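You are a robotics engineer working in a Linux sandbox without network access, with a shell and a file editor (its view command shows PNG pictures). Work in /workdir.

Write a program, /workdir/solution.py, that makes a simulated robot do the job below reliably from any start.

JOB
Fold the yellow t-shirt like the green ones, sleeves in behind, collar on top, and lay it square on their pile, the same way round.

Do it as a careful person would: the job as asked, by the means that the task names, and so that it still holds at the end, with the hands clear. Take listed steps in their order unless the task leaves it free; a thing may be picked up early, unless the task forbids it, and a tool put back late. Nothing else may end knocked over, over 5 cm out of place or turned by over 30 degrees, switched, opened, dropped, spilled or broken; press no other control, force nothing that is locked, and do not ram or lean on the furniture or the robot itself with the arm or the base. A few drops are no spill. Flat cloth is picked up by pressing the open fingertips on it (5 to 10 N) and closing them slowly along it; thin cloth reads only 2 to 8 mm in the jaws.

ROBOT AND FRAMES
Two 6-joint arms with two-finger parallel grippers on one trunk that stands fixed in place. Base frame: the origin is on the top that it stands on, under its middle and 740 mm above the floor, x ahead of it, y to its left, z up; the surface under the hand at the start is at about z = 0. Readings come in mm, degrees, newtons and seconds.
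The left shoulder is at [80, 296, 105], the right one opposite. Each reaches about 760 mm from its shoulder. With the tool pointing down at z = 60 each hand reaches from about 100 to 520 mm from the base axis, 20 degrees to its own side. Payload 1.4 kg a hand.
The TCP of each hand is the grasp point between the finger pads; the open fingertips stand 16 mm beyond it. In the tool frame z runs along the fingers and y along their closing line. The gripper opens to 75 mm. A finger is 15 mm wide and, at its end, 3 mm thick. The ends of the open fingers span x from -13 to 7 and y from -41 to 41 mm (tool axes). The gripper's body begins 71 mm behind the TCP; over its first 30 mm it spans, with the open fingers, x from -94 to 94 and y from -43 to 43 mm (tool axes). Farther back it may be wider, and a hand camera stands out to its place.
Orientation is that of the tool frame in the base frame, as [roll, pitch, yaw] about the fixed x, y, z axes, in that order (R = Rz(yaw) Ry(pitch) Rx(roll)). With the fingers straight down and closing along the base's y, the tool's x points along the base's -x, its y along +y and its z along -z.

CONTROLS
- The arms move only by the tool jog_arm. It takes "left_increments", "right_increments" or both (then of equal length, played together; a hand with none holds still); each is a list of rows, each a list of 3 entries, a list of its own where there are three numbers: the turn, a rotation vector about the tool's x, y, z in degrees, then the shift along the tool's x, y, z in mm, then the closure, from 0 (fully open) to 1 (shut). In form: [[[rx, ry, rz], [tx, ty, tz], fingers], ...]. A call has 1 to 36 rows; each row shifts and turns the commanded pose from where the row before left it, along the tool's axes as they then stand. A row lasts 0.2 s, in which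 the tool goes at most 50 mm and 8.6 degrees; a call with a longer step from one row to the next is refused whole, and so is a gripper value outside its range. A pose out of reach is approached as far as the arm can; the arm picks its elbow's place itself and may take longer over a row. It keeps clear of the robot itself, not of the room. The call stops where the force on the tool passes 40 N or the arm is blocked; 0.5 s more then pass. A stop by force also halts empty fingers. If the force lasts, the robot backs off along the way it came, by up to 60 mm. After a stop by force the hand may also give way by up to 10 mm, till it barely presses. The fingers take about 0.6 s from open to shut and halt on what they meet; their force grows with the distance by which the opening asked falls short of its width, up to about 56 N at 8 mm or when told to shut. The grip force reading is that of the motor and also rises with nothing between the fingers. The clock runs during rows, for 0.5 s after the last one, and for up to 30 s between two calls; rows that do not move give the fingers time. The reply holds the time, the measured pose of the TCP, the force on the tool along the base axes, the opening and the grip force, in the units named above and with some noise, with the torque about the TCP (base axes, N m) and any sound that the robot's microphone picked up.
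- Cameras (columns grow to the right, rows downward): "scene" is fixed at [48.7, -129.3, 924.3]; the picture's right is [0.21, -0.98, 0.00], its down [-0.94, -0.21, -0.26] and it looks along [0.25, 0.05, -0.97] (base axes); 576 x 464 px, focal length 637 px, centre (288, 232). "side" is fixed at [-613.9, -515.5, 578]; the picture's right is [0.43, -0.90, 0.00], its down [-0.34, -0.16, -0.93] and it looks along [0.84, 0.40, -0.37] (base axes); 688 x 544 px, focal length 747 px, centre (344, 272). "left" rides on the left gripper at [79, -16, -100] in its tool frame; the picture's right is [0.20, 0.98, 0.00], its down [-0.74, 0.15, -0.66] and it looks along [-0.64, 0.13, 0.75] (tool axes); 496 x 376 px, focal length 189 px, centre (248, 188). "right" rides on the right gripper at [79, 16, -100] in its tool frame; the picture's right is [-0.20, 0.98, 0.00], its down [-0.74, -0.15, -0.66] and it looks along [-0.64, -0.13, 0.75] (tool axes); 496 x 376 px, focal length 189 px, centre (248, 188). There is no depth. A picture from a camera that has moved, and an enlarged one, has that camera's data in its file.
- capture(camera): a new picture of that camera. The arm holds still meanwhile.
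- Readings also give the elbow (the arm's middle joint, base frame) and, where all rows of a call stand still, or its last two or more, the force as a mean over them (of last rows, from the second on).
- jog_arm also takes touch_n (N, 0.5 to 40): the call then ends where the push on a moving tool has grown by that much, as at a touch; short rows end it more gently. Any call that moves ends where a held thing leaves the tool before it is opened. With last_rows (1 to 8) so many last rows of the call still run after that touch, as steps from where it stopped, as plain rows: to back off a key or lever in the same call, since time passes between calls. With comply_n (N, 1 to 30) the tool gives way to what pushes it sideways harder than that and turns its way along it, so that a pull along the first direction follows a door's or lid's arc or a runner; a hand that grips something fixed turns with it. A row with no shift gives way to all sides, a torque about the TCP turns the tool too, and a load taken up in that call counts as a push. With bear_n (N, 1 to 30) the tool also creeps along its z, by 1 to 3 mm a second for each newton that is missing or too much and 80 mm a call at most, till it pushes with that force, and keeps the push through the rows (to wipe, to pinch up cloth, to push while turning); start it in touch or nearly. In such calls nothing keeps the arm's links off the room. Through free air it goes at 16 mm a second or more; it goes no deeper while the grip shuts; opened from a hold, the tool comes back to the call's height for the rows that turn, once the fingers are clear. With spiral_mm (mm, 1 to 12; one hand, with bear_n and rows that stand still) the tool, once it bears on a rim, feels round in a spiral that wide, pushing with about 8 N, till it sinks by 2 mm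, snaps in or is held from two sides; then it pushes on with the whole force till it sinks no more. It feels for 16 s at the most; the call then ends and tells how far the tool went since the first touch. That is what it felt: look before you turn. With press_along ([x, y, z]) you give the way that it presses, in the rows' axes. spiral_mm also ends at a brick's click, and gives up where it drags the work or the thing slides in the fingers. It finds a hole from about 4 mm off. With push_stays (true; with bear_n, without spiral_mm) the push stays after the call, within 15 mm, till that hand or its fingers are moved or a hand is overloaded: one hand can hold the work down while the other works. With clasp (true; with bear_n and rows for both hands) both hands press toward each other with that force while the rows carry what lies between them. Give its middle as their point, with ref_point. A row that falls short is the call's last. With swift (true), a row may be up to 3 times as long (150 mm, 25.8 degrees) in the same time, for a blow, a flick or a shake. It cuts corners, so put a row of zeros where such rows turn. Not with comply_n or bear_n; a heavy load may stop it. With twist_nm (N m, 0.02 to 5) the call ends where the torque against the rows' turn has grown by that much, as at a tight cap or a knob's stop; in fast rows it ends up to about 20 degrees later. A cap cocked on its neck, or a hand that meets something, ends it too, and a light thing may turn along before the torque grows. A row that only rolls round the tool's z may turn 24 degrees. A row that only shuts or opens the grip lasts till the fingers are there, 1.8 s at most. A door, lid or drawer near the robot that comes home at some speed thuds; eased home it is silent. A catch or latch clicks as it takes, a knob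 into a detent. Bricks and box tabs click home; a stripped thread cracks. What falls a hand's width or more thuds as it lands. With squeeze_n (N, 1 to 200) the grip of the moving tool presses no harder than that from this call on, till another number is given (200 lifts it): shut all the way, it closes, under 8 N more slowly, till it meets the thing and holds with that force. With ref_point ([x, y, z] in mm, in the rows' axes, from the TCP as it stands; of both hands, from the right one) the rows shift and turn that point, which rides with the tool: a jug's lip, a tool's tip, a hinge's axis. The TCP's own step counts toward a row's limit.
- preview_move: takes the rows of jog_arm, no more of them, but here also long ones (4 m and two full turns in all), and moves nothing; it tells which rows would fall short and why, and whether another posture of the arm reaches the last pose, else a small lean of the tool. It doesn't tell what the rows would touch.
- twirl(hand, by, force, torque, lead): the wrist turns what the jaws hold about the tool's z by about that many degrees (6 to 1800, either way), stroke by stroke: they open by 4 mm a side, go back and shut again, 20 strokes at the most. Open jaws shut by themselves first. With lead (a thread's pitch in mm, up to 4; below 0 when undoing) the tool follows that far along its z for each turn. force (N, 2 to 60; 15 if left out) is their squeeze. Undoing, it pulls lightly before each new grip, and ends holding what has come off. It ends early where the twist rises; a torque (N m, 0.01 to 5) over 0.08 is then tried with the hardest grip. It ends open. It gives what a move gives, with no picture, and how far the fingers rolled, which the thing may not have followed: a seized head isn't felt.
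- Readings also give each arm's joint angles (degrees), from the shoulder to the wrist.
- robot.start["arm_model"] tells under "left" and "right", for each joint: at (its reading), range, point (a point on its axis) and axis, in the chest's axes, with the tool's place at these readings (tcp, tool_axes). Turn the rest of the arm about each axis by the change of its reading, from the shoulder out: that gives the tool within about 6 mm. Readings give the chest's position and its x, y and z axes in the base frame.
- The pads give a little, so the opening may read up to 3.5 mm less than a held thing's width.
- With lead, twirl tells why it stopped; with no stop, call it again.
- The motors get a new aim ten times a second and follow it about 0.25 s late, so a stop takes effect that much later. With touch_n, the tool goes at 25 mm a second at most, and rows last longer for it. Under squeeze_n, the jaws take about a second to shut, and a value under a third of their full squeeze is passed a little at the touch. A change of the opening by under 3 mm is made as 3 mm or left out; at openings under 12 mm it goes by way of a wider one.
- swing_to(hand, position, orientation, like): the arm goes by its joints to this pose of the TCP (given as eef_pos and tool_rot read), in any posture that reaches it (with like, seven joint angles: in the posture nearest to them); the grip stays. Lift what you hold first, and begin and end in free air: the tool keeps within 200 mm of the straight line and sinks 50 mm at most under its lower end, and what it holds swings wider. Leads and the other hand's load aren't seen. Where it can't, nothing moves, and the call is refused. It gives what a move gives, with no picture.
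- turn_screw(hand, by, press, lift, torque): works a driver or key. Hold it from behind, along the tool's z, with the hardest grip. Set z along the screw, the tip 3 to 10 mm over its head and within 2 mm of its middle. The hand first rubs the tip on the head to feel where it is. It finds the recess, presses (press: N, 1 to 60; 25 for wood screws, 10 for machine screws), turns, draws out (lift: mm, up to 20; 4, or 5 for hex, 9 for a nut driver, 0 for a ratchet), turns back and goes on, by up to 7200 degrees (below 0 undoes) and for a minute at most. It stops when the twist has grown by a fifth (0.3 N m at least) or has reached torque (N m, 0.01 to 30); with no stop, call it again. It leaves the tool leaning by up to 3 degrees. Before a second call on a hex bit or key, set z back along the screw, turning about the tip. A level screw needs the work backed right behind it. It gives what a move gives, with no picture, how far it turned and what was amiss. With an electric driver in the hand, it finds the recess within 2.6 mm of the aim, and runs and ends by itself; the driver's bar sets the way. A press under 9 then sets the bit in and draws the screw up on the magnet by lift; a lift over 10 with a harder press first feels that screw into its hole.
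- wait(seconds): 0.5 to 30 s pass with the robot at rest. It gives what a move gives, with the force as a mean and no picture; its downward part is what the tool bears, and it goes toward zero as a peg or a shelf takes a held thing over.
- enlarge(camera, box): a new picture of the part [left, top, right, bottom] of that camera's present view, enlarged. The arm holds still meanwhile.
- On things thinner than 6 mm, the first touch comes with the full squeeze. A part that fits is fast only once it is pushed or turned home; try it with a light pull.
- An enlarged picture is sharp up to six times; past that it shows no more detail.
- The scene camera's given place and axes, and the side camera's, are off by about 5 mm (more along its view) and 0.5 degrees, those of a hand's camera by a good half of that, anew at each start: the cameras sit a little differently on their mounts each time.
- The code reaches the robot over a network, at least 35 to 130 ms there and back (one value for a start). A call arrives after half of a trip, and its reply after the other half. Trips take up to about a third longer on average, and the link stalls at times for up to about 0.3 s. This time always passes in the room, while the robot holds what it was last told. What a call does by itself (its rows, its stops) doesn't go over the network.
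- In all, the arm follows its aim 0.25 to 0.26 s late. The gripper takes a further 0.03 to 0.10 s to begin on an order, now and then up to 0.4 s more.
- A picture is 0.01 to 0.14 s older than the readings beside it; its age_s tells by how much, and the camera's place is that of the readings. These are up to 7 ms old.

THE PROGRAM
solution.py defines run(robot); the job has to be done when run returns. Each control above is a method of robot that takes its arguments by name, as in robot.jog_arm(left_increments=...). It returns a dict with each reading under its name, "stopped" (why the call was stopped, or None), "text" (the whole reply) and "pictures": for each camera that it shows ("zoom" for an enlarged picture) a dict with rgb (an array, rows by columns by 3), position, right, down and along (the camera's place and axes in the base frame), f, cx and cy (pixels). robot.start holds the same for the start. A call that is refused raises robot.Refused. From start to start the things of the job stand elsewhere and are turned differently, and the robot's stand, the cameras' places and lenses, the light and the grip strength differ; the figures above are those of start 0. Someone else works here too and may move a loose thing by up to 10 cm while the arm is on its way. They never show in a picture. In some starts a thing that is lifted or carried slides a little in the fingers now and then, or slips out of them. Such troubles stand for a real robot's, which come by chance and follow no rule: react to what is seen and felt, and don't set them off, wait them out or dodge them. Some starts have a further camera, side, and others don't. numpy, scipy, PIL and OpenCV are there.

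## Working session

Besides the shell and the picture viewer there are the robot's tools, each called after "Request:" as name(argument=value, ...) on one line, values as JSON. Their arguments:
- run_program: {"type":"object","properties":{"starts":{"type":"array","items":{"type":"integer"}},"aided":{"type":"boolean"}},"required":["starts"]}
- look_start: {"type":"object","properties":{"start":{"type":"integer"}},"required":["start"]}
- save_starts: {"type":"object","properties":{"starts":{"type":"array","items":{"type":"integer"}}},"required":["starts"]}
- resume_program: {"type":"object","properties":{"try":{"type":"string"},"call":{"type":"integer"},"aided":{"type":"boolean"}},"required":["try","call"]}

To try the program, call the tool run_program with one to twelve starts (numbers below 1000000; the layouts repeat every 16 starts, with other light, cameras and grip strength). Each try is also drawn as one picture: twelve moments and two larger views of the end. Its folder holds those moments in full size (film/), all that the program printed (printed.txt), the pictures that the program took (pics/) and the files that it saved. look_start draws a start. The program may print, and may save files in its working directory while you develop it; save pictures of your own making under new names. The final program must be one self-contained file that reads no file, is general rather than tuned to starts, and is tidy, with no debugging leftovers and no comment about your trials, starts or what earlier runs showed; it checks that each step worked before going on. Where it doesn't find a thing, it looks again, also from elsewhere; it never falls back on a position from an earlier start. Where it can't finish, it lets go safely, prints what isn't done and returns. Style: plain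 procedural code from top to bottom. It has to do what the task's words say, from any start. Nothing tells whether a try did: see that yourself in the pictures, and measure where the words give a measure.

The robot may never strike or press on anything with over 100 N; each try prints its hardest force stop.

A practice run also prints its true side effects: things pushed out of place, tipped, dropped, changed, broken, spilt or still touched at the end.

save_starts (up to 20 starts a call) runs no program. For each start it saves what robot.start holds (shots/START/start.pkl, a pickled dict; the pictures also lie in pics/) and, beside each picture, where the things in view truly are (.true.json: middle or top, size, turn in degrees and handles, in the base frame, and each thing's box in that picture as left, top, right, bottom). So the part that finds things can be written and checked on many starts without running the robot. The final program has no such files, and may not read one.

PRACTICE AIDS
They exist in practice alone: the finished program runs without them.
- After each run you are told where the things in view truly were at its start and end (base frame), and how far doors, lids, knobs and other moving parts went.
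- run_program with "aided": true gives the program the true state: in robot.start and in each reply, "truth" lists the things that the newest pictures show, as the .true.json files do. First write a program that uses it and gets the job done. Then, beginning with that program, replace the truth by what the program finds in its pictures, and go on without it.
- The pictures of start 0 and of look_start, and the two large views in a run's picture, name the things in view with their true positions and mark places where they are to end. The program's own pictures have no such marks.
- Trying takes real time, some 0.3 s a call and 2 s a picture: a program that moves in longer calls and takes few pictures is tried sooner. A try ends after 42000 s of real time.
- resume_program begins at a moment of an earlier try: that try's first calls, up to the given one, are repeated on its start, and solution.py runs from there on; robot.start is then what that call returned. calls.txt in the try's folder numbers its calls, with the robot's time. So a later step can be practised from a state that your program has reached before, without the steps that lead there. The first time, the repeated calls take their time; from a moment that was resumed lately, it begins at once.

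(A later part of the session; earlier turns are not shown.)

```bash
cd /workdir && cat parts/70_stack.py parts/80_job.py
```

```text
# ---------------------------------------------------------------- onto the pile
# The folded shirt is hung by the corners of its collar's end and laid on the pile, crease first.

CORNER, TAUT = 80.0, 9.0
LEAN, ROLL = 14.0, 34.0
OFF_MIDDLE = "the t-shirt does not lie square on the pile"


def view_of(xy, radius=165.0):
    """The pose from which the right hand's camera sees all round a place, as straight from above as it can."""
    steps = np.arange(-200.0, 201.0, 40.0)
    ranges = (xy[0] + steps, xy[1] + steps, np.arange(230.0, 451.0, 55.0), np.arange(15.0, 76.0, 15.0), np.arange(-45.0, 46.0, 15.0),
              np.arange(-105.0, 106.0, 35.0), (opening(14.0),))
    poses = np.stack(np.meshgrid(*ranges, indexing="ij"), -1).reshape(-1, 7)
    axes, lens = axes_of("right", poses), room["right lens"]
    rim = np.array([[*(xy + radius * toward(a)), PILE_TOP] for a in np.arange(0.0, 360.0, 30.0)])
    pixels, depth = project(lens, (rim - poses[:, None, :3]) @ axes)
    column, row = np.abs(pixels[..., 0] - lens["cx"]), pixels[..., 1] - lens["cy"]
    seen = (depth > 50.0) & (column < lens["cx"] - 20.0) & (row > 15.0 - lens["cy"]) & (row < np.minimum(1.3 * column - 55.0, 70.0))
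    sight = poses[:, :3] + axes @ lens["position"] - [*xy, PILE_TOP]
    cost = 25.0 * (~seen).sum(1) + np.degrees(np.arccos(sight[:, 2] / np.linalg.norm(sight, axis=1)))
    poses = poses[np.argsort(cost + 0.02 * np.abs(poses[:, 5]) + 0.05 * np.abs(poses[:, 4]))[:10000]]
    return poses[np.argmax(slack("right", poses) >= 4.0)]


def look_from(robot, pose):
    """A picture of the right hand's camera from a pose."""
    move(robot, {"right": route_to("right", pose, 150.0)}, speed=300.0, rest=2)
    reply = robot.capture(camera="right")
    told(reply)  # DEV
    return reply["pictures"]["right"]


def set_right(robot, middle, axis):
    """The pile's middle as the right hand finds it from close above the right corner of its crease, or None."""
    to_middle, found = PILE_CORNER @ frame_of(axis), None
    axes = Rot.from_euler("z", heading(axis) - 90.0, degrees=True).as_matrix() @ DOWN
    for _ in range(3):
        pose = pose_of("right", np.array([*(middle - 0.5 * to_middle), PILE_TOP + 50.0]), axes, opening(14.0))
        corner = pile_corner(look_from(robot, tipped("right", pose, -to_middle, 25.0)), measured("right")[:3], axis)
        log("  corner", corner is not None and (frame_of(axis) @ (corner + to_middle - middle)).round())  # DEV
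        if corner is None or np.linalg.norm(corner + to_middle - middle) > 100.0:
            break
        found, guess, middle = corner + to_middle, middle, corner + to_middle
        if np.linalg.norm(found - guess) < 30.0:
            break
    return found


def find_pile(robot, *guesses):
    """The pile, with the pose from which it was seen from above."""
    for guess in guesses + (spot(590.0, 60.0), spot(600.0, -130.0), spot(600.0, 250.0), spot(400.0, 100.0)):
        for _ in range(3):
            pose = view_of(guess)
            picture, tips = look_from(robot, pose), measured("right")[:3]
            pile = pile_in(picture, tips)
            if pile is None:
                break
            if pile["sure"] and np.linalg.norm(pile["middle"] - guess) < 70.0:
                closer = pile_in(picture, tips, set_right(robot, pile["middle"], pile["axis"]))
                return {**(closer if closer["sure"] else pile), "view": pose}
            guess = pile["middle"]
    raise Unfinished("the pile of green t-shirts can't be seen")


def holds_at(hand, seam, point, axis, slant):
    """Poses that hold a corner of the collar's end while the shirt trails from it at a slant; and their costs.

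    seam is the line, in the tool's axes, along which the cloth leaves the fingers; it may bend about this line."""
    poses = np.array([[*point, tilt, lean, 0.0, 1.0] for tilt in np.arange(-20.0, 111.0, 4.0) for lean in np.arange(-12.0, 61.0, 4.0)])
    down, inward = -np.array([*toward(slant)[1] * axis, toward(slant)[0]]), np.array([*-SIDE[hand] * left_of(axis), 0.0])
    ahead, along = frame_of(toward(CORNER)) @ [down, inward]
    seen = along @ axes_of(hand, poses)
    poses[:, 5] = np.clip(wrap(np.degrees(np.arctan2(seen[:, 1], seen[:, 0])) - heading(seam)), -135.0, 25.0)
    poses = np.vstack([changed(np.zeros(7), spin=roll) + poses for roll in (0.0, 15.0, 30.0)])
    axes = axes_of(hand, poses)
    off = axes @ seam - along
    cost = (off ** 2).sum(1) - axes[:, :, 2] @ (0.5 * ahead - {"left": 0.3, "right": 1.6}[hand] * UP)
    cost -= 3.0 * np.minimum(slack(hand, poses) - 1.0, 0.0)
    best = np.argsort(cost)[np.arange(30) ** 2]
    return poses[best], cost[best]


def best_pair(left, right):
    """Of poses with costs for the left hand and for the right, the best two that keep the arms apart."""
    i, j = np.indices((len(left[0]), len(right[0]))).reshape(2, -1)
    best = np.argmin(left[1][i] + right[1][j] - 0.1 * np.minimum(arms_apart(left[0][i], right[0][j]) - 32.0, 0.0))
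    return {"left": left[0][i[best]], "right": right[0][j[best]]}


def laying_routes(held, box, pile):
    """Routes that hang the folded shirt from its collar's end, and lay it on the pile, crease first."""
    axis = pile["axis"]
    middle = pile["middle"] - max(left_reach(pile["middle"], axis) - 780.0, 0.0) * toward(facing("left", pile["middle"]))
    places = {h: frame_of(box["axis"]) @ (hold[:2] - box["middle"]) + [0.0, TAUT * SIDE[h]] for h, hold in held.items()}
    length = 0.5 * (box["size"][0] + places["left"][0] + places["right"][0])
    turn, low, high = wrap(heading(axis) - heading(box["axis"])), PILE_TOP + 30.0, PILE_TOP + length + 25.0
    ways = corner_ways(box["axis"], CORNER)
    seams = {h: -SIDE[h] * left_of(ways[h]) @ axes_of(h, hold)[0, :2] for h, hold in held.items()}

    def step(at, way, back, z, slant):
        return best_pair(*(holds_at(h, seams[h], [*(at + (places[h] - [back, 0.0]) @ frame_of(way)), z], way, slant) for h in SIDE))

    pairs = [{"left": aim["left"], "right": changed(held["right"], z=24.0)}, step(box["middle"], box["axis"], 35.0, 100.0, 45.0),
             step(box["middle"], box["axis"], 120.0, 175.0, 0.0)]
    pairs += [step((1.0 - s) * box["middle"] + s * middle, toward(heading(box["axis"]) + s * turn), back, high, 0.0)
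              for s, back in ((0.0, 150.0), (0.5, 150.0), (1.0, length + 6.0))]
    pairs += [step(middle, axis, share * length, low + rise * (high - low), slant)
              for share, rise, slant in ((1.01, 0.82, 0.0), (0.57, 0.52, 25.0), (0.19, 0.16, 60.0), (0.0, 0.0, 80.0))]
    return {h: [pair[h] for pair in pairs] for h in SIDE}


def take_pack(robot, pack, farther):
    """Pinches the folded shirt at the two corners where its shoulders lie on its hem, with all their layers."""
    axis, ways = pack["axis"], corner_ways(pack["axis"], CORNER)
    frame, corners, depths = {"hem": pack["middle"], "axis": axis}, {}, {}
    for hand, side in SIDE.items():
        hem = frame_of(axis) @ (pack["hems"][hand] - pack["middle"])
        station = np.clip(hem[0] - 3.0, 0.5 * pack["size"][0] - 55.0, 0.5 * pack["size"][0] - 28.0) - farther
        edge = side_edge(pack, frame, side, [station])[0]
        corners[hand], depths[hand] = places_on(frame, station, side * edge), np.clip(edge - side * hem[1] + 32.0, 36.0, 52.0)
        log("  holds", hand, hem.round(), round(station), round(edge))  # DEV
    return take_corners(robot, corners, ways, depths, LEAN, 3.3, -10.0 * axis, ROLL)


def lift_pack(robot, pack, pile):
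    """Raises the folded shirt by its collar's end. Returns the rest of its way to the pile, or None.

    If its hem stays behind on the table, the shoulders are laid back on it and it is taken anew."""
    for farther in (0.0, 10.0, 20.0):
        held = take_pack(robot, pack, farther)
        routes = held and laying_routes(held, pack, pile)
        if held and carry(robot, {h: route[:3] for h, route in routes.items()}, 200.0):
            seen = shirt_in(scene_picture(robot), least=0.05)
            behind = seen and ((seen["points"] - 0.5 * (held["left"] + held["right"])[:2]) @ pack["axis"]).max()
            show("  raised"); log("  left behind", behind)  # DEV
            if seen is None or behind < 18.0:
                return {h: route[3:] for h, route in routes.items()}
            lows = {h: changed(hold, z=32.0, tilt=routes[h][1][3]) for h, hold in held.items()}
            set_down(robot, {h: [routes[h][1], changed(low, z=50.0), low] for h, low in lows.items()}, 150.0)
            let_go(robot, {h: 22.0 * way for h, way in corner_ways(pack["axis"], CORNER).items()})
        shirt = look(robot)
        pack = {**pack, **shirt, **box_of(shirt, pack["axis"])}
        boxed(pack)  # DEV
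        if not is_neat(pack):
            break
    return None


def lay_on_pile(robot, pack, pile):
    """Carries the folded shirt to the pile and lays it down there. False if the hands lose it or get no hold."""
    routes = lift_pack(robot, pack, pile)
    if routes is None or not carry(robot, {h: route[:3] for h, route in routes.items()}, 200.0, rest=1):
        return False
    show("  hung"); peek(robot)  # DEV
    if not set_down(robot, {h: route[3:] for h, route in routes.items()}, 150.0):
        return False
    show("  laid"); peek(robot)  # DEV
    away = {"left": -40.0 * toward(facing("left", aim["left"])), "right": 14.0 * corner_ways(pile["axis"], CORNER)["right"]}
    let_go(robot, away, gap=28.0, stay=True)
    let_go(robot, hands=["left"])
    return True


def draw_by_edge(robot, at, step):
    """Draws the shirt over the pile by a step, holding it at the middle of the edge that leads."""
    way = unit(step)
    grips = grips_for({"right": (at - 26.0 * way, heading(way), 0.0)}, PILE_TOP + 6.0)
    held = take_hold(robot, grips, {"right": -way}, gap=52.0)
    if held is None:
        return
    hold = held["right"][0]
    if set_down(robot, {"right": [carried("right", hold, hold[:2] + share * step, hold[2] + 18.0) for share in (0.0, 0.7, 1.0)]}, 90.0):
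        show("  drawn", ["right"])  # DEV
        let_go(robot, {"right": 6.0 * way}, gap=40.0, hands=["right"], stay=True)


def square_up(robot, pile):
    """Draws a shirt that lies neatly on the pile, but off its middle, into place. Returns it as it is seen then, or None."""
    frame = frame_of(pile["axis"])
    for pulls_left in (2, 1, 0):
        shirt = shirt_on(robot, pile)
        if fault_of(shirt, pile) != OFF_MIDDLE or not pulls_left:
            return shirt
        off = frame @ (shirt["middle"] - pile["middle"])
        k = np.argmax(np.abs(off))
        step = -off[k] * frame[k] - np.clip(off[1 - k], -0.15 * abs(off[k]), 0.15 * abs(off[k])) * frame[1 - k]
        log("OFF", last["time"], off.round())  # DEV
        draw_by_edge(robot, shirt["middle"] - np.sign(off[k]) * 0.5 * shirt["size"][k] * frame[k], step)


def shirt_on(robot, pile):
    """The yellow shirt with its box, as it is seen from above the pile; or None."""
    picture = look_from(robot, pile["view"])
    shirt = shirt_in(drooped(picture, measured("right")[:3], pile["droop"]), PILE_TOP + 16.0)
    return shirt and {**shirt, **box_of(shirt, pile["axis"])}


def fault_of(shirt, pile):
    """What is wrong with the way the shirt lies on the pile, or None."""
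    if shirt is None or np.linalg.norm(shirt["middle"] - pile["middle"]) > 100.0:
        return "the t-shirt is not on the pile"
    shift, excess = frame_of(pile["axis"]) @ (shirt["middle"] - pile["middle"]), np.abs(shirt["size"] - FOLDED)
    boxed(shirt); log("FINAL", shift.round(), round(wrap(heading(shirt["axis"]) - heading(pile["axis"]))), shirt["size"].round())  # DEV
    if not face_up(shirt) or (shirt["middle"] - shirt["print"].mean(0)) @ pile["axis"] < 10.0:
        return "the t-shirt is not the same way round as the others"
    if (excess > 25.0).any() or shirt["fill"] < 0.86 or shirt["out"] > 16.0:
        return "the t-shirt is not folded neatly to the size of the others"
    if abs(wrap(heading(shirt["axis"]) - heading(pile["axis"]))) > 10.0:
        return "the t-shirt lies askew on the pile"
    return OFF_MIDDLE if (np.abs(shift) + 0.5 * excess > 25.0).any() else None


def take_off(robot, shirt, pile):
    """Lifts the shirt off the pile, as far as it lies on it, and draws it out on the table."""
    local = (shirt["points"] - pile["middle"]) @ frame_of(pile["axis"]).T
    inside = ndimage.binary_erosion(shirt["mask"], iterations=10)[shirt["mask"]]
    above = inside & (np.abs(local) < 0.5 * FOLDED - 35.0).all(1)
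    if above.any():
        xy = shirt["points"][above][np.argmax(local[above] @ [1.0, -1.0])]
        grips = grips_for({"right": (xy, facing("right", xy) + 90.0, 45.0)}, PILE_TOP + 10.0)
        if take_hold(robot, grips, {"right": -pile["axis"]}) and carry(robot, {"right": [held_at("right", xy, 400.0)]}, 200.0):
            draw_out(robot)


def put_back(robot, middle, home, offset=None):
    """Slides the pile from middle back to its home. Returns where its middle is then, and the shirt as it is seen there.

    offset is how far the shirt lies from the pile's middle, if it lies neatly on it; then it shows where the pile is."""
    shirt = None
    for _ in range(2):
        for step in steps_home(middle, home)[1]:
            log("STEP", step.round())  # DEV
            middle = slide_pile(robot, middle, home["axis"], step, 20.0)
        shirt = shirt_on(robot, home)
        if shirt and offset is not None:
            middle = shirt["middle"] - offset
        log("BACK", last["time"], (middle - home["middle"]).round())  # DEV
        if np.linalg.norm(middle - home["middle"]) < 28.0:
            break
    return middle, shirt


def stack_up(robot, pack):
    """Puts the folded shirt on the pile. Returns what is wrong then or None, and the shirt and the pile as they are seen."""
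    home = pile = find_pile(robot)
    middle, offset = home["middle"], None
    try:
        for _ in range(3):
            if left_reach(middle, pile["axis"]) > FAR:
                log("STEP", step_nearer(pile).round())  # DEV
                middle = slide_pile(robot, middle, pile["axis"], step_nearer(pile), 5.0)
                pile = find_pile(robot, middle)
                middle = pile["middle"]
        let_go(robot)
        lay_on_pile(robot, pack, pile)
        shirt = square_up(robot, pile)
        fault = fault_of(shirt, pile)
        offset = None if fault else shirt["middle"] - middle
    finally:
        if np.linalg.norm(middle - home["middle"]) > 14.0:
            middle, shirt = put_back(robot, middle, home, offset)
            pile = {**home, "middle": middle}
    if np.linalg.norm(middle - home["middle"]) > 45.0:
        raise Unfinished("the pile is not back in its place")
    return fault or fault_of(shirt, pile), shirt, pile


# ---------------------------------------------------------------- the job

def get_ready(robot):
    """Takes in how the arms and the cameras stand, and clears the view of the table."""
    last.update(robot.start)
    for hand in SIDE:
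        aim[hand] = measured(hand)
    pictures = robot.start["pictures"]
    room["scene error"] = scene_error(pictures["scene"])
    room["side"] = pictures.get("side")  # DEV
    axes, picture = axes_of("right", aim["right"])[0], pictures["right"]
    room["right lens"] = {**picture, "position": (np.asarray(picture["position"], float) - aim["right"][:3]) @ axes,
                          **{k: np.asarray(picture[k], float) @ axes for k in ("right", "down", "along")}}
    let_go(robot)


def do_job(robot):
    """Spreads, folds and stacks the shirt; begins again from the table while the result is not neat."""
    get_ready(robot)
    fault = "the t-shirt is not folded"
    while last["time"] < PATIENCE:
        pack = fold_up(robot, *spread_out(robot))
        if pack is None:
            log("BAD FOLD", last["time"])  # DEV
            continue
        fault, shirt, pile = stack_up(robot, pack)
        log("FAULT", last["time"], fault)  # DEV
        if fault is None:
            return
        if last["time"] > PATIENCE - 250.0:
            break
        if shirt:
            take_off(robot, shirt, pile)
        if not holds("right"):
            let_go(robot)
    raise Unfinished(fault)


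def run(robot):
    try:
        do_job(robot)
        print("The t-shirt lies folded on the pile.")
    except Unfinished as why:
        log("UNFINISHED", why)  # DEV
        print("Not done:", why)
    let_go(robot)
```

```bash
cd /workdir && cat parts/30_sight.py parts/40_pile.py
```

```text
# ---------------------------------------------------------------- seeing
# Pictures are redrawn as seen from straight above, on one grid over the table.

CELL = 2.0
GRID = np.stack(np.meshgrid(np.arange(-160.0, 800.0, CELL), np.arange(-760.0, 620.0, CELL), indexing="ij"), -1)


def project(picture, points):
    """Pixel (column, row) and depth of points (..., 3)."""
    d = np.asarray(points, float) - picture["position"]
    depth = d @ np.asarray(picture["along"], float)
    scale = picture["f"] / np.maximum(depth, 1.0)
    return np.stack([picture["cx"] + scale * (d @ np.asarray(picture["right"], float)),
                     picture["cy"] + scale * (d @ np.asarray(picture["down"], float))], -1), depth


def sample(picture, xy, z):
    """The picture's colours at places (rows, columns, 2) of a level plane, and which of them it shows."""
    pixels, depth = project(picture, np.concatenate([xy, np.full(xy.shape[:2] + (1,), float(z))], -1))
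    rgb = np.asarray(picture["rgb"], np.float32)
    shown = (depth > 20.0) & (pixels > 1.0).all(-1) & (pixels < np.array(rgb.shape[1::-1]) - 1.0).all(-1)
    pixels = np.clip(pixels - 0.5, -5.0, 5000.0).astype(np.float32)
    return cv2.remap(cv2.GaussianBlur(rgb, (0, 0), 0.8), pixels[..., 0], pixels[..., 1], cv2.INTER_LINEAR), shown


def tints(colours):
    """How yellow and how green colours are, whatever their brightness."""
    r, g, b = np.moveaxis(np.log(colours + 4.0), -1, 0)
    return (g - b) - 0.6 * (r - g), g - r


def largest_patch(mask, least=1.0):
    """The largest patch of a mask, with those that have at least this share of its size."""
    labels, count = ndimage.label(ndimage.binary_opening(mask, iterations=1))
    if not count:
        return np.zeros_like(mask)
    sizes = np.bincount(labels.ravel())[1:]
    return ndimage.binary_fill_holes(np.isin(labels, 1 + np.flatnonzero(sizes >= least * sizes.max())))


def yellow_mask(colours, shown, least):
    """Where the yellow cloth is, told from the bare table round it."""
    yellow, green = tints(colours)
    lit = shown & (colours.max(-1) > 0.3 * np.percentile(colours.max(-1)[shown], 80))
    warm = lit & (green < -0.03)
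    if warm.sum() < 200:
        return np.zeros_like(shown)
    table, cloth = np.percentile(yellow[warm], [20.0, 99.0])
    if cloth - table < 0.2:
        return np.zeros_like(shown)
    for _ in range(3):
        mask = largest_patch(shown & (green < 0.0) & (colours.max(-1) > 25.0) & (yellow > 0.5 * (table + cloth)), least)
        rim = ndimage.binary_dilation(mask, iterations=12) & ~ndimage.binary_dilation(mask, iterations=3) & warm
        if mask.sum() < 50 or rim.sum() < 50:
            break
        table, cloth = np.median(yellow[rim]), np.median(yellow[mask])
    return mask


def outline_of(mask):
    contour = max(cv2.findContours(mask.astype(np.uint8), cv2.RETR_EXTERNAL, cv2.CHAIN_APPROX_NONE)[0], key=len)[:, 0]
    return GRID[contour[:, 1], contour[:, 0]]


def on_table(xy):
    normal, wall = room["wall"]
    return (xy @ normal[:2] < wall - 3.0) & (xy @ normal[:2] > -240.0)


def shirt_in(picture, z=4.0, least=1.0):
    """The places that the yellow shirt and its print cover, its outline, and where the bare table shows; or None."""
    colours, shown = sample(picture, GRID, z)
    shown &= on_table(GRID)
    mask = yellow_mask(colours, shown, least) if shown.any() else shown
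    if mask.sum() * CELL ** 2 < 4000.0:
        return None
    sealed = ndimage.binary_fill_holes(mask | ndimage.binary_closing(mask, iterations=6))
    printed = ndimage.binary_opening(sealed & (colours[..., 2] > colours[..., 0] + 3.0) & (colours[..., 2] > colours[..., 1]))
    mask = ndimage.binary_fill_holes(mask | printed)
    warmth, light = np.log((colours[..., 0] + 4.0) / (colours[..., 2] + 4.0)), colours.max(-1)
    bare = shown & ~mask & (warmth > np.median(warmth[shown & ~mask]) - 0.16) & (light > 0.42 * np.median(light[shown]))
    return {"mask": mask, "points": GRID[mask], "outline": outline_of(mask), "area": mask.sum() * CELL ** 2, "print": GRID[printed],
            "bare": bare, "picture": picture}


def edges_along(points, origin, axis, stations):
    """The cloth's right and left edges (offsets to the left of an axis) at stations along that axis."""
    along, across = (points - origin) @ axis, (points - origin) @ left_of(axis)
    slices = [across[np.abs(along - v) <= 2.5] for v in stations]
    return np.array([(s.min(), s.max()) if len(s) else (np.nan, np.nan) for s in slices])


def stitched(shirt, middle, inward, offsets, edge):
    """Whether a line of stitches runs just inside an edge; edge is how far inward it lies at offsets from its middle."""
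    along, steps = np.arange(offsets[0], offsets[-1]), np.arange(-45.0, 70.0)
    colours, _ = sample(shirt["picture"], middle - along[:, None, None] * left_of(inward) + steps[:, None] * inward, 6.0)
    line = ndimage.gaussian_filter(np.log(colours[..., :2].sum(-1) + 8.0), (4.0, 1.2), order=(0, 2))
    near = np.abs(steps - np.interp(along, offsets, edge)[:, None] - 16.0) < 8.0
    return np.percentile((line * near).max(1), 15.0) > 0.012


def reach_past(shirt, places, out):
    """How far the cloth reaches past places, along out; nan where something hides its edge."""
    past = np.array([edges_along(shirt["points"], place, -left_of(out), [0.0])[0, 1] for place in places])
    cells = np.nan_to_num((places + np.outer(past + 9.0, out) - GRID[0, 0]) / CELL).astype(int)
    return np.where(shirt["bare"][cells[:, 0], cells[:, 1]], past, np.nan)


def body_frame(shirt, axis):
    """The middle of the hem, the direction to the collar, the width and the length of a shirt that lies flat."""
    points = shirt["points"]
    hem = points.mean(0)
    for _ in range(3):
        hem = hem + axis * np.percentile((points - hem) @ axis, 1.0)
        stations = np.arange(35.0, 230.0, 8.0)
        edges = edges_along(points, hem, axis, stations)
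        seen = np.isfinite(edges[:, 0])
        slope, offset = np.polyfit(stations[seen], edges[seen].mean(1), 1)
        hem, axis = hem + offset * left_of(axis), unit(axis + slope * left_of(axis))
    ends = edges_along(points, hem, -left_of(axis), np.arange(-60.0, 61.0, 10.0))
    start = np.nanmedian(ends[:, 0])
    return {"hem": hem + start * axis, "axis": axis, "width": np.nanmedian(edges[:, 1] - edges[:, 0]) + CELL,
            "length": np.nanpercentile(ends[:, 1], 75) - start + CELL}


def box_of(shirt, axis):
    """The rectangle that a folded shirt fills, with how fully it does and how far anything sticks out of it."""
    origin = shirt["points"].mean(0)
    best = None
    for turn in np.arange(-24.0, 25.0, 1.0):
        way = toward(heading(axis) + turn)
        frame = np.array([way, left_of(way)])
        local = (shirt["points"] - origin) @ frame.T
        low, high = np.percentile(local, [1.5, 98.5], axis=0)
        size = (high - low) / 0.97
        if best is None or size.prod() < best["size"].prod():
            best = {"middle": origin + 0.5 * (low + high) @ frame, "axis": way, "size": size, "fill": shirt["area"] / size.prod(),
                    "out": (np.abs(local - 0.5 * (low + high)) - 0.5 * size).max()}
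    return best


def edge_under(picture, tips, inward):
    """How far inside the cloth's edge the point between the fingertips stands, along inward; None if no edge shows."""
    steps = np.arange(-62.0, 62.5, 1.0)
    near = left_of(inward) * np.sign(left_of(inward) @ (np.asarray(picture["position"], float)[:2] - tips[:2]))
    colours, _ = sample(picture, tips[:2] + steps[None, :, None] * inward + np.arange(6.0, 15.0, 2.0)[:, None, None] * near, tips[2] + 2.0)
    yellow = np.median(tints(colours)[0], axis=0)
    yellow = np.clip(yellow, *np.percentile(yellow, [20.0, 80.0]))
    rise = np.convolve(yellow, np.repeat([1.0, -1.0], 12) / 12.0, "valid")
    return -(steps[np.argmax(rise)] + 11.5) if rise.max() > 0.1 else None


def plate_seen(picture, hand):
    """Where the inner end of an arm's base plate seems to be, and where it is; None if it is out of view."""
    x, y = np.meshgrid(np.arange(-25.0, 145.5, 0.5), np.arange(145.0, 265.5, 0.5), indexing="ij")
    plate = (np.abs(x - foot(hand)[0]) < 35.0) & (y > 200.0)
    colours, shown = sample(picture, np.stack([x, SIDE[hand] * y], -1)[50:-50, 50:-50], 2.0)
    if shown.mean() < 0.3:
        return None
    dark, bright = np.percentile(colours.sum(-1)[shown], [3.0, 80.0])
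    vote = shown * np.clip(4.0 * (0.5 * (dark + bright) - colours.sum(-1)) / (bright - dark + 1.0), -1.0, 1.0)
    fit = cv2.matchTemplate(2.0 * plate.astype(np.float32) - 1.0, vote.astype(np.float32), cv2.TM_CCORR) / np.abs(vote).sum()
    if fit.max() < 0.8:
        return None
    shift = 25.0 - 0.5 * np.array(np.unravel_index(np.argmax(fit), fit.shape))
    place = np.array([foot(hand)[0], 200.0 * SIDE[hand], 2.0])
    return place + [shift[0], SIDE[hand] * shift[1], 0.0], place


def remounted(picture, error):
    """The picture with its camera shifted (mm) and turned (degrees) by error."""
    turn = Rot.from_rotvec(error[3:], degrees=True)
    axes = {k: turn.apply(np.array(picture[k], float)) for k in ("right", "down", "along")}
    return {**picture, **axes, "position": np.asarray(picture["position"], float) + error[:3]}


def scene_error(picture):
    """How the scene camera sits on its mount, judged by the robot's own base plates."""
    marks = [mark for mark in (plate_seen(picture, hand) for hand in SIDE) if mark]

    def misfit(error):
        pixels = [project(remounted(picture, error), true)[0] - project(picture, seen)[0] for seen, true in marks]
        return np.concatenate(pixels + [error / [5.0, 5.0, 8.0, 0.5, 0.5, 0.5]])

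    return optimize.least_squares(misfit, np.zeros(6)).x


# ---------------------------------------------------------------- the pile
# A folded shirt is known by its middle and the direction to its collar.

PILE_TOP = 40.0
FOLDED = np.array([228.0, 186.0])
PILE_CORNER = np.array([112.0, 88.0])
HALF_TOP = np.array([[-110.0, 0.0], [-109.0, 76.0], [-99.0, 86.0], [88.0, 89.0], [98.0, 63.0], [110.0, 50.0], [100.0, 24.0], [98.0, 0.0]])


def frame_of(axis):
    return np.array([axis, left_of(axis)])


def rays_to_plane(picture, pixels, z):
    """Where pixels (n, 2) lie on a level plane."""
    slopes = (pixels - [picture["cx"], picture["cy"]]) / picture["f"]
    rays = slopes @ np.array([picture["right"], picture["down"]], float) + picture["along"]
    position = np.asarray(picture["position"], float)
    return position[:2] + rays[:, :2] * ((z - position[2]) / np.minimum(rays[:, 2:], -1e-3))


def green_mask(colours, shown):
    """Where the green cloth is, and where there is light enough to tell."""
    light = colours.sum(-1)
    r, g, b = np.moveaxis(np.log(colours + 4.0), -1, 0)
    lit = shown & (light > 0.3 * np.percentile(light[shown], 70))
    return (g - r > max(np.percentile((g - r)[lit], 20.0) + 0.14, 0.04)) & (g - b > 0.04), lit


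def green_top(picture):
    """The upper face of the pile: places that it covers, places of its print, and pixels of its free edge."""
    colours, shown = sample(picture, GRID, PILE_TOP)
    if (shown & on_table(GRID)).sum() < 5000:
        return None
    greenish, lit = green_mask(colours, shown & on_table(GRID))
    green, light = largest_patch(lit & greenish), colours.sum(-1)
    if green.sum() * CELL ** 2 < 5000.0:
        return None
    blue = lit & (colours[..., 2] > 1.16 * colours[..., 1]) & ndimage.binary_dilation(green, iterations=8)
    top = largest_patch(green & (light > 0.72 * np.median(light[green])) | ndimage.binary_dilation(blue, iterations=2))
    hidden = ~shown | ndimage.binary_opening(~lit & ~greenish, iterations=3)
    free = top & ~ndimage.binary_erosion(top) & ~ndimage.binary_dilation(hidden, iterations=4)
    if blue.sum() < 30 or free.sum() < 60:
        return None
    return GRID[top], GRID[blue], project(picture, np.column_stack([GRID[free], np.full(free.sum(), PILE_TOP)]))[0][::2]


def pile_corner(picture, tips, axis):
    """Where the right corner of the pile's crease lies, as the fingertips will find it; None if it doesn't show."""
    steps = np.arange(-140.0, 140.0, CELL)
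    colours, shown = sample(picture, tips[:2] + steps[:, None, None] * axis + steps[None, :, None] * left_of(axis), PILE_TOP - 4.0)
    greenish, lit = green_mask(colours, shown)
    green = largest_patch(greenish & lit)
    columns = np.flatnonzero(green.any(0))
    if len(columns) < 25:
        return None
    return tips[:2] + np.median(steps[np.argmax(green[:, columns[10:40]], axis=0)]) * axis + steps[columns[0]] * left_of(axis)


def off_outline(points, middle, axis):
    """How far points lie from the outline of a folded shirt."""
    local = np.stack([(points - middle) @ axis, np.abs((points - middle) @ left_of(axis))], 1)
    return segment_distance(local[:, None], HALF_TOP[:-1], HALF_TOP[1:]).min(1)


def drooped(picture, tips, droop):
    """A hand's picture, with the hand turned about its fingertips (degrees about x and y) and raised (mm) by droop."""
    turn, lever = np.array([droop[0], droop[1], 0.0]), np.asarray(picture["position"], float) - tips
    return remounted(picture, np.concatenate([Rot.from_rotvec(turn, degrees=True).apply(lever) - lever + droop[2] * UP, turn]))


def pile_in(picture, tips, known=None):
    """The pile in a hand's picture, as the fingertips will find it, with the hand's droop; None if it doesn't show.

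    known is where its middle has been found from close by."""
    top = green_top(picture)
    if top is None:
        return None
    covered, printed, edge = top

    def misfit(x):
        off = off_outline(rays_to_plane(drooped(picture, tips, x[3:]), edge, PILE_TOP), x[:2], toward(x[2]))
        return np.concatenate([off / 4.0, x[3:] / [3.0, 3.0, 10.0], np.tile((x[:2] - known) / 4.0, 20) if known is not None else []])

    middle = covered.mean(0)
    to_collar = middle - printed.mean(0)
    fits = [optimize.least_squares(misfit, [*middle, heading(to_collar) + turn, 0.0, 0.0, 0.0], loss="soft_l1", f_scale=0.7, max_nfev=25)
            for turn in (-40.0, 0.0, 40.0)]
    x = min(fits, key=lambda fit: fit.cost).x
    fit = np.percentile(misfit(x)[:len(edge)], 80)
    sure = np.linalg.norm(to_collar - 43.0 * toward(x[2])) < 15.0 and fit < 1.5 and np.abs(x[3:5]).max() < 10.0
    log("PILE", last.get("time"), x.round(1), (4.0 * fit).round(1), sure)  # DEV
    return {"middle": x[:2] if sure else middle, "axis": toward(x[2]), "droop": x[3:], "sure": sure}
```

```bash
cd /workdir && cat parts/50_spread.py parts/60_fold.py
```

```text
# ---------------------------------------------------------------- spreading the shirt out
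# The shirt is laid face down between the robot and the wall, with its hem toward the wall.

OUT = room["wall"][0][:2]
ALONG = -left_of(OUT)
MIDDLE, HEM, HEM_SPAN = 213.0, 430.0, 282.0
PATIENCE = 1200.0


def spot(along, out):
    return along * ALONG + out * OUT


def scene_picture(robot):
    reply = robot.capture(camera="scene")
    told(reply)  # DEV
    return remounted(reply["pictures"]["scene"], room["scene error"])


def look(robot):
    """The yellow shirt as it lies; if the scene camera misses it, the right hand's camera looks round."""
    shirt = shirt_in(scene_picture(robot))
    if shirt is None:
        let_go(robot)
        shirt = shirt_in(scene_picture(robot))
    for along in (MIDDLE, MIDDLE + 250.0, MIDDLE - 200.0):
        if shirt is None:
            shirt = shirt_in(look_from(robot, view_of(spot(along, 200.0))))
    if shirt is None:
        raise Unfinished("the yellow t-shirt can't be seen")
    return shirt


def face_up(shirt):
    return len(shirt["print"]) * CELL ** 2 > 300.0


def end_of(shirt, way):
    """The shirt's farthest end in a direction."""
    return shirt["points"][np.argmax(shirt["points"] @ way)]


def far_end(shirt, hold):
    """Of the ends that lie far from where the shirt was drawn to, the one most to the left."""
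    distances = np.linalg.norm(shirt["outline"] - hold, axis=1)
    ends = shirt["outline"][(distances == ndimage.maximum_filter1d(distances, 21, mode="wrap")) & (distances > 0.78 * distances.max())]
    return ends[np.argmax(ends @ left_of(shirt["points"].mean(0) - hold))]


def by_hands(a, b):
    """Two places, each with the hand that is to take it."""
    return dict(zip(SIDE, sorted((a, b), key=lambda place: -place[1])))


def open_hem(shirt):
    """The hem's corners (hand -> corner) and the way from them to the collar, if the hem lies open; else None."""
    found, offsets = [], np.arange(-110.0, 111.0, 10.0)
    for turn in np.arange(-180.0, 180.0, 15.0):
        a, b = (end_of(shirt, toward(heading(OUT) + turn + k)) for k in (39.0, -39.0))
        if not 255.0 < np.linalg.norm(b - a) < 345.0:
            continue
        middle, axis = 0.5 * (a + b), -left_of(unit(b - a))
        edge = edges_along(shirt["points"], middle, -left_of(axis), offsets)[:, 0]
        askew = np.abs(edges_along(shirt["points"], middle, axis, [50.0, 90.0, 130.0]) - [-153.0, 153.0])
        square = (askew < 45.0).all() and shirt["area"] > 85000.0
        if (np.abs(edge) < 35.0).all() and (square or np.abs(edge).mean() < 18.0 and stitched(shirt, middle, axis, offsets, edge)):
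            cost = np.abs(edge).mean() + 0.1 * min(abs(turn), 90.0) + (0.5 * askew.mean() if square else 130.0 - 0.25 * np.linalg.norm(b - a))
            found.append((cost, by_hands(a, b), axis))
    return min(found, key=lambda f: f[0])[1:] if found else None


def lies_flat(shirt, least_width):
    """The body's frame if the shirt lies spread out and face down where it can be folded, else None."""
    if shirt["area"] < 400.0 * least_width or face_up(shirt):
        return None
    body = body_frame(shirt, -OUT)
    widths = np.diff(edges_along(shirt["points"], body["hem"], body["axis"], np.arange(40.0, 230.0, 20.0)))
    log("  flat", round(shirt["area"] / 1e3), round(body["width"]), round(body["length"]), np.abs(widths - body["width"]).max().round(), (body["hem"] @ np.array([ALONG, OUT]).T).round(), round(heading(-body["axis"])))  # DEV
    in_place = abs(body["hem"] @ ALONG - MIDDLE) < 30.0 and abs(body["hem"] @ OUT - HEM) < 28.0 and -body["axis"] @ OUT > 0.985
    whole = least_width < body["width"] < 340.0 and 405.0 < body["length"] < 450.0 and (np.abs(widths - body["width"]) < 24.0).all()
    return body if in_place and whole else None


def take_ends(robot, shirt, ends):
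    """Pinches the shirt just inside ends of it (hand -> end). False if a hand gets no hold.

    A hand that has caught several layers takes only the upper one instead, farther in."""
    inward = {h: unit(shirt["points"][np.linalg.norm(shirt["points"] - end, axis=1) < 60.0].mean(0) - end) for h, end in ends.items()}
    grips = grips_for({h: (end + 22.0 * inward[h], heading(inward[h]), 90.0) for h, end in ends.items()})
    if take_hold(robot, grips, inward) is None:
        return False
    thick = {h: changed(g, g[:2] + 18.0 * inward[h]) for h, g in grips.items() if last[h + "_finger_gap"] > 3.3}
    if thick:
        log("  THICK", list(thick))  # DEV
        let_go(robot, gap=36.0, hands=list(thick), stay=True)
    return not thick or take_hold(robot, thick, inward, gap=28.0) is not None


def take_loose_end(robot, shirt):
    """Pinches the loose end that lies over a heap at its deepest notch: lightly, and deeper if the hand stays empty."""
    sides = spatial.ConvexHull(shirt["outline"]).equations
    depths = -(shirt["outline"] @ sides[:, :2].T + sides[:, 2])
    notch = np.argmax(depths.min(1))
    inward = -sides[np.argmin(depths[notch]), :2]
    for depth, z in ((18.0, 18.0), (12.0, 12.0), (12.0, 6.0)):
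        xy = shirt["outline"][notch] + depth * inward
        grips = grips_for({"right": (xy, facing("right", xy) + 90.0, 45.0)}, z)
        if grips and pinch(robot, grips, {"right": inward}, gap=45.0, clear=60.0, press=False) and holds("right"):
            return True
        let_go(robot, gap=40.0, hands=["right"], stay=True)
    return False


def draw_out(robot):
    """Hangs the shirt from the right hand and lays it down long, so that its far end lies before the left hand."""
    ways = [(aim["right"][:2], max(aim["right"][2], 120.0)), (spot(235.0, 174.0), 420.0), (spot(172.0, 253.0), 510.0),
            (spot(95.0, 360.0), 490.0), (spot(371.0, -21.0), 25.0)]
    return carry(robot, {"right": [held_at("right", xy, z) for xy, z in ways]}, 260.0)


def lay_by_diagonal(robot, shirt):
    """Draws a crumpled shirt out by one end after another, each time by the one that hung lowest, until it lies
    at its full length. Then it is hung between these two ends and laid down."""
    ends = [end_of(shirt, toward(heading(ALONG) + turn)) for turn in (0.0, 60.0, -60.0, 120.0, 180.0)]
    for draws_left in (2, 1, 0):
        if not holds("right"):
            if not any(take_ends(robot, shirt, {"right": end}) for end in ends) or not draw_out(robot):
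                return
            shirt = look(robot)
        lengths = np.linalg.norm(shirt["outline"] - aim["right"][:2], axis=1)
        ends = [shirt["outline"][np.argmax(lengths)]]
        log("  drawn", last["time"], round(lengths.max()))  # DEV
        if lengths.max() > 432.0 or not draws_left:
            return lay_by_ends(robot, shirt, {"left": ends[0]})
        let_go(robot, hands=["right"], stay=True)


def span():
    return np.linalg.norm(measured("left")[:2] - measured("right")[:2])


def abreast(width, *places):
    """Routes that keep the hands side by side, a width apart, through places (way out from the robot, height)."""
    return {h: [held_at(h, spot(MIDDLE - 0.5 * s * width, out), z) for out, z in places] for h, s in SIDE.items()}


def lay_by_ends(robot, shirt, ends):
    """Takes ends of the shirt (hand -> end), hangs it taut between the hands and lays it down toward the robot."""
    if not take_ends(robot, shirt, ends):
        return
    width = np.clip(span() - 20.0, 220.0, 410.0)
    if not carry(robot, abreast(width, (275.0, 300.0), (400.0, 380.0), (420.0, 360.0)), 240.0, rest=2):
        return
    lag = width - span()
    while width < 400.0 and width - span() < lag + 16.0:
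        width += 20.0
        if not carry(robot, abreast(width, (420.0, 360.0)), 120.0):
            return
        log("  widen", round(width), round(span()))  # DEV
    width = min(width, span() + lag)
    routes = abreast(width, (395.0, 340.0))
    if carry(robot, {h: routes[h] + end for h, end in abreast(width - 20.0, (115.0, 22.0)).items()}, 260.0):
        let_go(robot)


def lay_by_hem(robot, corners, axis):
    """Hangs the shirt from its hem's corners (hand -> corner) and lays it down away from the robot."""
    inward = {h: unit(unit(corners[OTHER[h]] - corners[h]) + axis) for h in SIDE}
    held = take_hold(robot, grips_for({h: (corners[h] + 22.0 * inward[h], heading(axis), 90.0) for h in SIDE}), inward)
    if held is None:
        return
    routes = abreast(HEM_SPAN, (250.0, 400.0), (75.0, 480.0))
    if not carry(robot, {h: [held_at(h, aim[h][:2] + 20.0 * axis, 80.0)] + routes[h] for h in SIDE}, 260.0, rest=2):
        return
    routes = abreast(HEM_SPAN, (HEM - 420.0, 450.0), (HEM - 36.0, 48.0), (HEM - 16.0, 12.0))
    for hand, route in routes.items():
        hold = held[hand][0]
        for pose in route[1:]:
            pose[2] += hold[2] + max(droop_of(hand, pose) - droop_of(hand, hold), 0.0)
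    if carry(robot, routes, 260.0):
        let_go(robot, {hand: 8.0 * OUT for hand in SIDE})


def next_ends(shirt, laid_by_hem):
    """The two ends by which a shirt that lies partly open is to be hung next."""
    ends = {h: end_of(shirt, -s * ALONG - 0.4 * OUT) for h, s in SIDE.items()}
    if laid_by_hem:
        return {"left": end_of(shirt, OUT - ALONG), "right": ends["left"]} if face_up(shirt) else ends
    apex = end_of(shirt, OUT)
    near, far = sorted(ends.values(), key=lambda end: np.linalg.norm(end - apex))
    return by_hands(apex, near if np.linalg.norm(near - apex) > 245.0 else far)


def spread_out(robot):
    """Brings the shirt to lie flat and face down. Returns how it is seen and its body's frame."""
    lays = []
    while last["time"] < PATIENCE:
        shirt = look(robot)
        body = lies_flat(shirt, 298.0 if lays.count("hem") < 2 else 285.0)
        log("LOOK", last["time"], "area", round(shirt["area"] / 1e3), "print", len(shirt["print"]), lays)  # DEV
        if body:
            return shirt, body
        hem, laid_by_hem = None if holds("right") else open_hem(shirt), lays[-1:] == ["hem"]
        if hem and lays[-2:] != ["hem", "hem"] and not (laid_by_hem and face_up(shirt)):
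            lays.append("hem")
            lay_by_hem(robot, *hem)
        elif 0 < lays.count("ends") < (6 if shirt["area"] > 90000.0 else 3) and shirt["area"] > 58000.0:
            lays.append("ends")
            lay_by_ends(robot, shirt, next_ends(shirt, laid_by_hem))
        elif shirt["area"] < 34000.0 and len(lays) < 2 and not face_up(shirt) and not holds("right") and take_loose_end(robot, shirt):
            lays.append("ends")
            if draw_out(robot):
                shirt = look(robot)
                lay_by_ends(robot, shirt, {"left": far_end(shirt, aim["right"][:2])})
        else:
            lays = ["drawn", "ends"]
            lay_by_diagonal(robot, shirt)
        let_go(robot)
    raise Unfinished("the t-shirt would not spread out flat")


# ---------------------------------------------------------------- folding
# The shirt lies face down. Its sides are folded in with their sleeves, and its shoulders are then laid on its hem.

CREASE, SHORT = 85.0, 20.0
FLIP_SPIN = {"left": 70.0, "right": -65.0}


def places_on(body, stations, offsets):
    """Places at stations along the body's middle line and offsets to the left of it."""
    return body["hem"] + np.stack(np.broadcast_arrays(stations, offsets), -1) @ frame_of(body["axis"])


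def side_edge(shirt, body, side, stations):
    """How far from the body's middle line the cloth ends on one side (1 left of the axis, -1 right)."""
    return np.nan_to_num(side * edges_along(shirt["points"], body["hem"], body["axis"], stations)[:, int(side > 0)])


def hem_edge(shirt, body, offset):
    """The station at which the cloth begins, at an offset to the left of the body's middle line."""
    starts = edges_along(shirt["points"], body["hem"], -left_of(body["axis"]), np.array([-6.0, 0.0, 6.0]) - offset)[:, 0]
    return np.median(np.nan_to_num(starts))


def near_hem(shirt, body, side):
    """The place on one side's edge that lies a finger's width from the hem: its station and its offset."""
    offset = side_edge(shirt, body, side, [28.0])[0]
    station = np.clip(hem_edge(shirt, body, side * (offset - 20.0)) + 18.0, 5.0, 60.0)
    return station, side_edge(shirt, body, side, [station])[0]


def on_sleeve(shirt, body, side):
    """The place on one sleeve's edge by which it takes the shoulder along: its station and its offset."""
    stations = np.arange(275.0, 345.0, 5.0)
    offsets = side_edge(shirt, body, side, stations)
    near_mast = np.maximum(140.0 - np.linalg.norm(places_on(body, stations, side * (offsets - 10.0)), axis=1), 0.0)
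    best = np.argmax(offsets + 0.6 * stations - 5.0 * near_mast)
    return stations[best], offsets[best]


def draw_to_crease(robot, hands, crease, out, near):
    """Draws a held flap on until its fold lies on the crease's places; each hand minds the places this near to it."""
    for first in (True, False, False):
        shirt = shirt_in(scene_picture(robot), least=0.05)
        past = reach_past(shirt, crease, out) if shirt else np.full(len(crease), np.nan)
        more = {}
        for hand in hands:
            mine = np.isfinite(past) & (np.abs((crease - aim[hand][:2]) @ left_of(out)) < near)
            more[hand] = np.clip(2.0 * np.median(past[mine]), -8.0, 36.0) if mine.sum() > 3 else SHORT * first
        log("  past", last["time"], np.nan_to_num(past[::2], nan=99).round().astype(int).tolist(), np.round(list(more.values())))  # DEV
        if not first and max(more.values()) < 8.0:
            break
        if not carry(robot, {h: [changed(aim[h], aim[h][:2] - more[h] * out, aim[h][2] - 8.0 * first)] for h in hands}, 80.0, rest=1):
            return False
    return True


def to_fold_in(shirt, body, side):
    """The places on one side's edge by which it has to be folded in: hand -> (station, offset)."""
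    stations = np.arange(15.0, body["length"] - 30.0, 5.0)
    offsets = side_edge(shirt, body, side, stations)
    excess = offsets - CREASE
    log("STRIP", last["time"], side, offsets[::4].round().astype(int).tolist(), excess.max().round())  # DEV
    if np.percentile(excess, 30.0) > 40.0:
        return {"left": near_hem(shirt, body, side), "right": on_sleeve(shirt, body, side)}
    k = np.argmax(excess)
    return {"left" if stations[k] < 200.0 else "right": (stations[k], offsets[k])} if excess[k] > 18.0 else {}


def fold_in(robot, body, side, places):
    """Folds one side's edge in over the back. places: hand -> (station, offset) on that edge."""
    out = side * left_of(body["axis"])
    wishes = {h: (places_on(body, station, side * (offset - 20.0)), heading(out), 30.0) for h, (station, offset) in places.items()}
    held = take_hold(robot, grips_for(wishes), {hand: -out for hand in places}, dict.fromkeys(places, 20.0))
    if held is None:
        return
    routes = {}
    for hand, (station, offset) in places.items():
        hold, depth = held[hand]
        beyond = offset - CREASE
        step = max(2.0 * (beyond - depth) - SHORT * (1.0 if station < 200.0 else 1.8), beyond + 10.0)
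        routes[hand] = arc(hand, hold, -step * out, 18.0 if station < 200.0 else 22.0, 0.42, 30.0)
    stations = np.arange(20.0, 380.0, 10.0)
    if carry(robot, routes, 140.0) and draw_to_crease(robot, places, places_on(body, stations, side * CREASE), out, 110.0):
        let_go(robot, {hand: -18.0 * out for hand in places}, gap=20.0)


def fold_sides(robot, shirt, body):
    """Folds both sides with their sleeves in behind. Returns the strip as it is seen, or None if it is not straight."""
    for folds_left in range(5, -1, -1):
        side, places = max(((side, to_fold_in(shirt, body, side)) for side in (-1.0, 1.0)), key=lambda wish: len(wish[1]))
        if not places or not folds_left:
            break
        fold_in(robot, body, side, places)
        shirt = look(robot)
    stations = np.arange(200.0, 370.0, 10.0)
    width = np.median(side_edge(shirt, body, -1.0, stations) + side_edge(shirt, body, 1.0, stations))
    return shirt if not places and width > FOLDED[1] - 36.0 else None


def corner_ways(axis, degrees):
    """For each hand the way out of its corner of the collar's end, so far round from the axis toward that hand."""
    aside = -np.sign(left_of(axis) @ ALONG) * left_of(axis)
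    return {hand: toward(degrees) @ [axis, side * aside] for hand, side in SIDE.items()}


def take_corners(robot, corners, ways, depths, lean=0.0, least=0.0, aside=0.0, roll=0.0):
    """Pinches two corners (hand -> corner), each along its way out; the left hand makes room for the right.

    With the hands leaned outward, their outer fingers scoop up the lowest layer too."""
    held = {}
    for hand in SIDE:
        grips = grips_for({hand: (corners[hand] - depths[hand] * ways[hand], heading(ways[hand]), 0.0)}, 2.0)
        grips = grips and {hand: within_reach(hand, tipped(hand, grips[hand], ways[hand], lean))[0]}
        hold = take_hold(robot, grips, {hand: -ways[hand]}, {hand: depths[hand]}, depths[hand] + 16.0, least, aside, roll)
        if hold is None:
            return None
        held[hand] = hold[hand][0]
        if hand == "left" and not carry(robot, {hand: [changed(held[hand], z=20.0, tilt=50.0)]}, 200.0):
            return None
    return held


def fold_over(robot, strip, body):
    """Lifts the strip by its shoulders, which draws the hem within easy reach, and lays them on the hem's corners.

    Returns for each hand the place on its side's edge that lies a finger's width from the hem; None if it has failed."""
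    axis, across = body["axis"], left_of(body["axis"])
    corners = {hand: end_of(strip, way) for hand, way in corner_ways(axis, 65.0).items()}
    held = take_corners(robot, {h: corners[h] + 10.0 * (axis + s * across) for h, s in SIDE.items()}, corner_ways(axis, 45.0), dict.fromkeys(SIDE, 22.0))
    if held is None:
        return None

    def routes_by(*steps):
        return leaned_apart({h: [carried(h, hold, hold[:2] + step - 3.0 * SIDE[h] * across, z, turn=share * FLIP_SPIN[h]) for step, z, share in steps]
                             for h, hold in held.items()})

    if not carry(robot, routes_by((0.0, 40.0, 0.0), (10.0 * axis, 120.0, 0.25), (10.0 * axis, 200.0, 0.45)), 170.0):
        return None
    show("  lifted")  # DEV
    shirt = shirt_in(scene_picture(robot), least=0.05) or strip
    lower = {"hem": places_on(body, np.mean([hem_edge(shirt, body, offset) for offset in (-45.0, 0.0, 45.0)]), 0.0), "axis": axis}
    stations = np.arange(20.0, 90.0, 10.0)
    middle = 0.5 * np.median(side_edge(shirt, lower, 1.0, stations) - side_edge(shirt, lower, -1.0, stations))
    step = places_on(lower, 10.0, middle) - np.mean(list(corners.values()), axis=0)
    hems = {h: places_on(lower, *np.multiply(near_hem(shirt, lower, -s), [1.0, -s])) for h, s in SIDE.items()}
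    log("HALF", last["time"], round(lower["hem"] @ OUT), round(middle), (frame_of(axis) @ step).round(), [((c - body["hem"]) @ frame_of(axis).T).round() for c in corners.values()], [((v[:2] - body["hem"]) @ frame_of(axis).T).round() for v in held.values()], [near_hem(shirt, lower, s) for s in (-1., 1.)])  # DEV
    laying = ((170.0, 200.0, 0.55), (85.0, 135.0, 0.8), (25.0, 70.0, 1.0), (0.0, 36.0, 1.0))
    if not set_down(robot, routes_by(*[(step + back * axis, z, share) for back, z, share in laying]), 170.0):
        return None
    show("  half")  # DEV
    let_go(robot, {hand: 22.0 * way for hand, way in corner_ways(-axis, 35.0).items()}, gap=20.0)
    return hems


def is_neat(box):
    """Whether a shirt that lies folded on the table is of about the right size and square."""
    return (np.abs(box["size"] - FOLDED + [8.0, 4.0]) < [24.0, 26.0]).all() and box["fill"] > 0.88 and box["out"] < 20.0


def fold_up(robot, shirt, body):
    """Folds the flat shirt. Returns how it is seen then, with its box and its hem's corners; None if it is not neat."""
    shirt = fold_sides(robot, shirt, body)
    if shirt is None:
        return None
    for _ in range(2):
        hems = fold_over(robot, shirt, body)
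        shirt = look(robot)
        box = box_of(shirt, -body["axis"])
        boxed(box)  # DEV
        if box["size"][0] < body["length"] - 30.0:
            break
    return {**shirt, **box, "hems": hems} if hems and is_neat(box) else None
```

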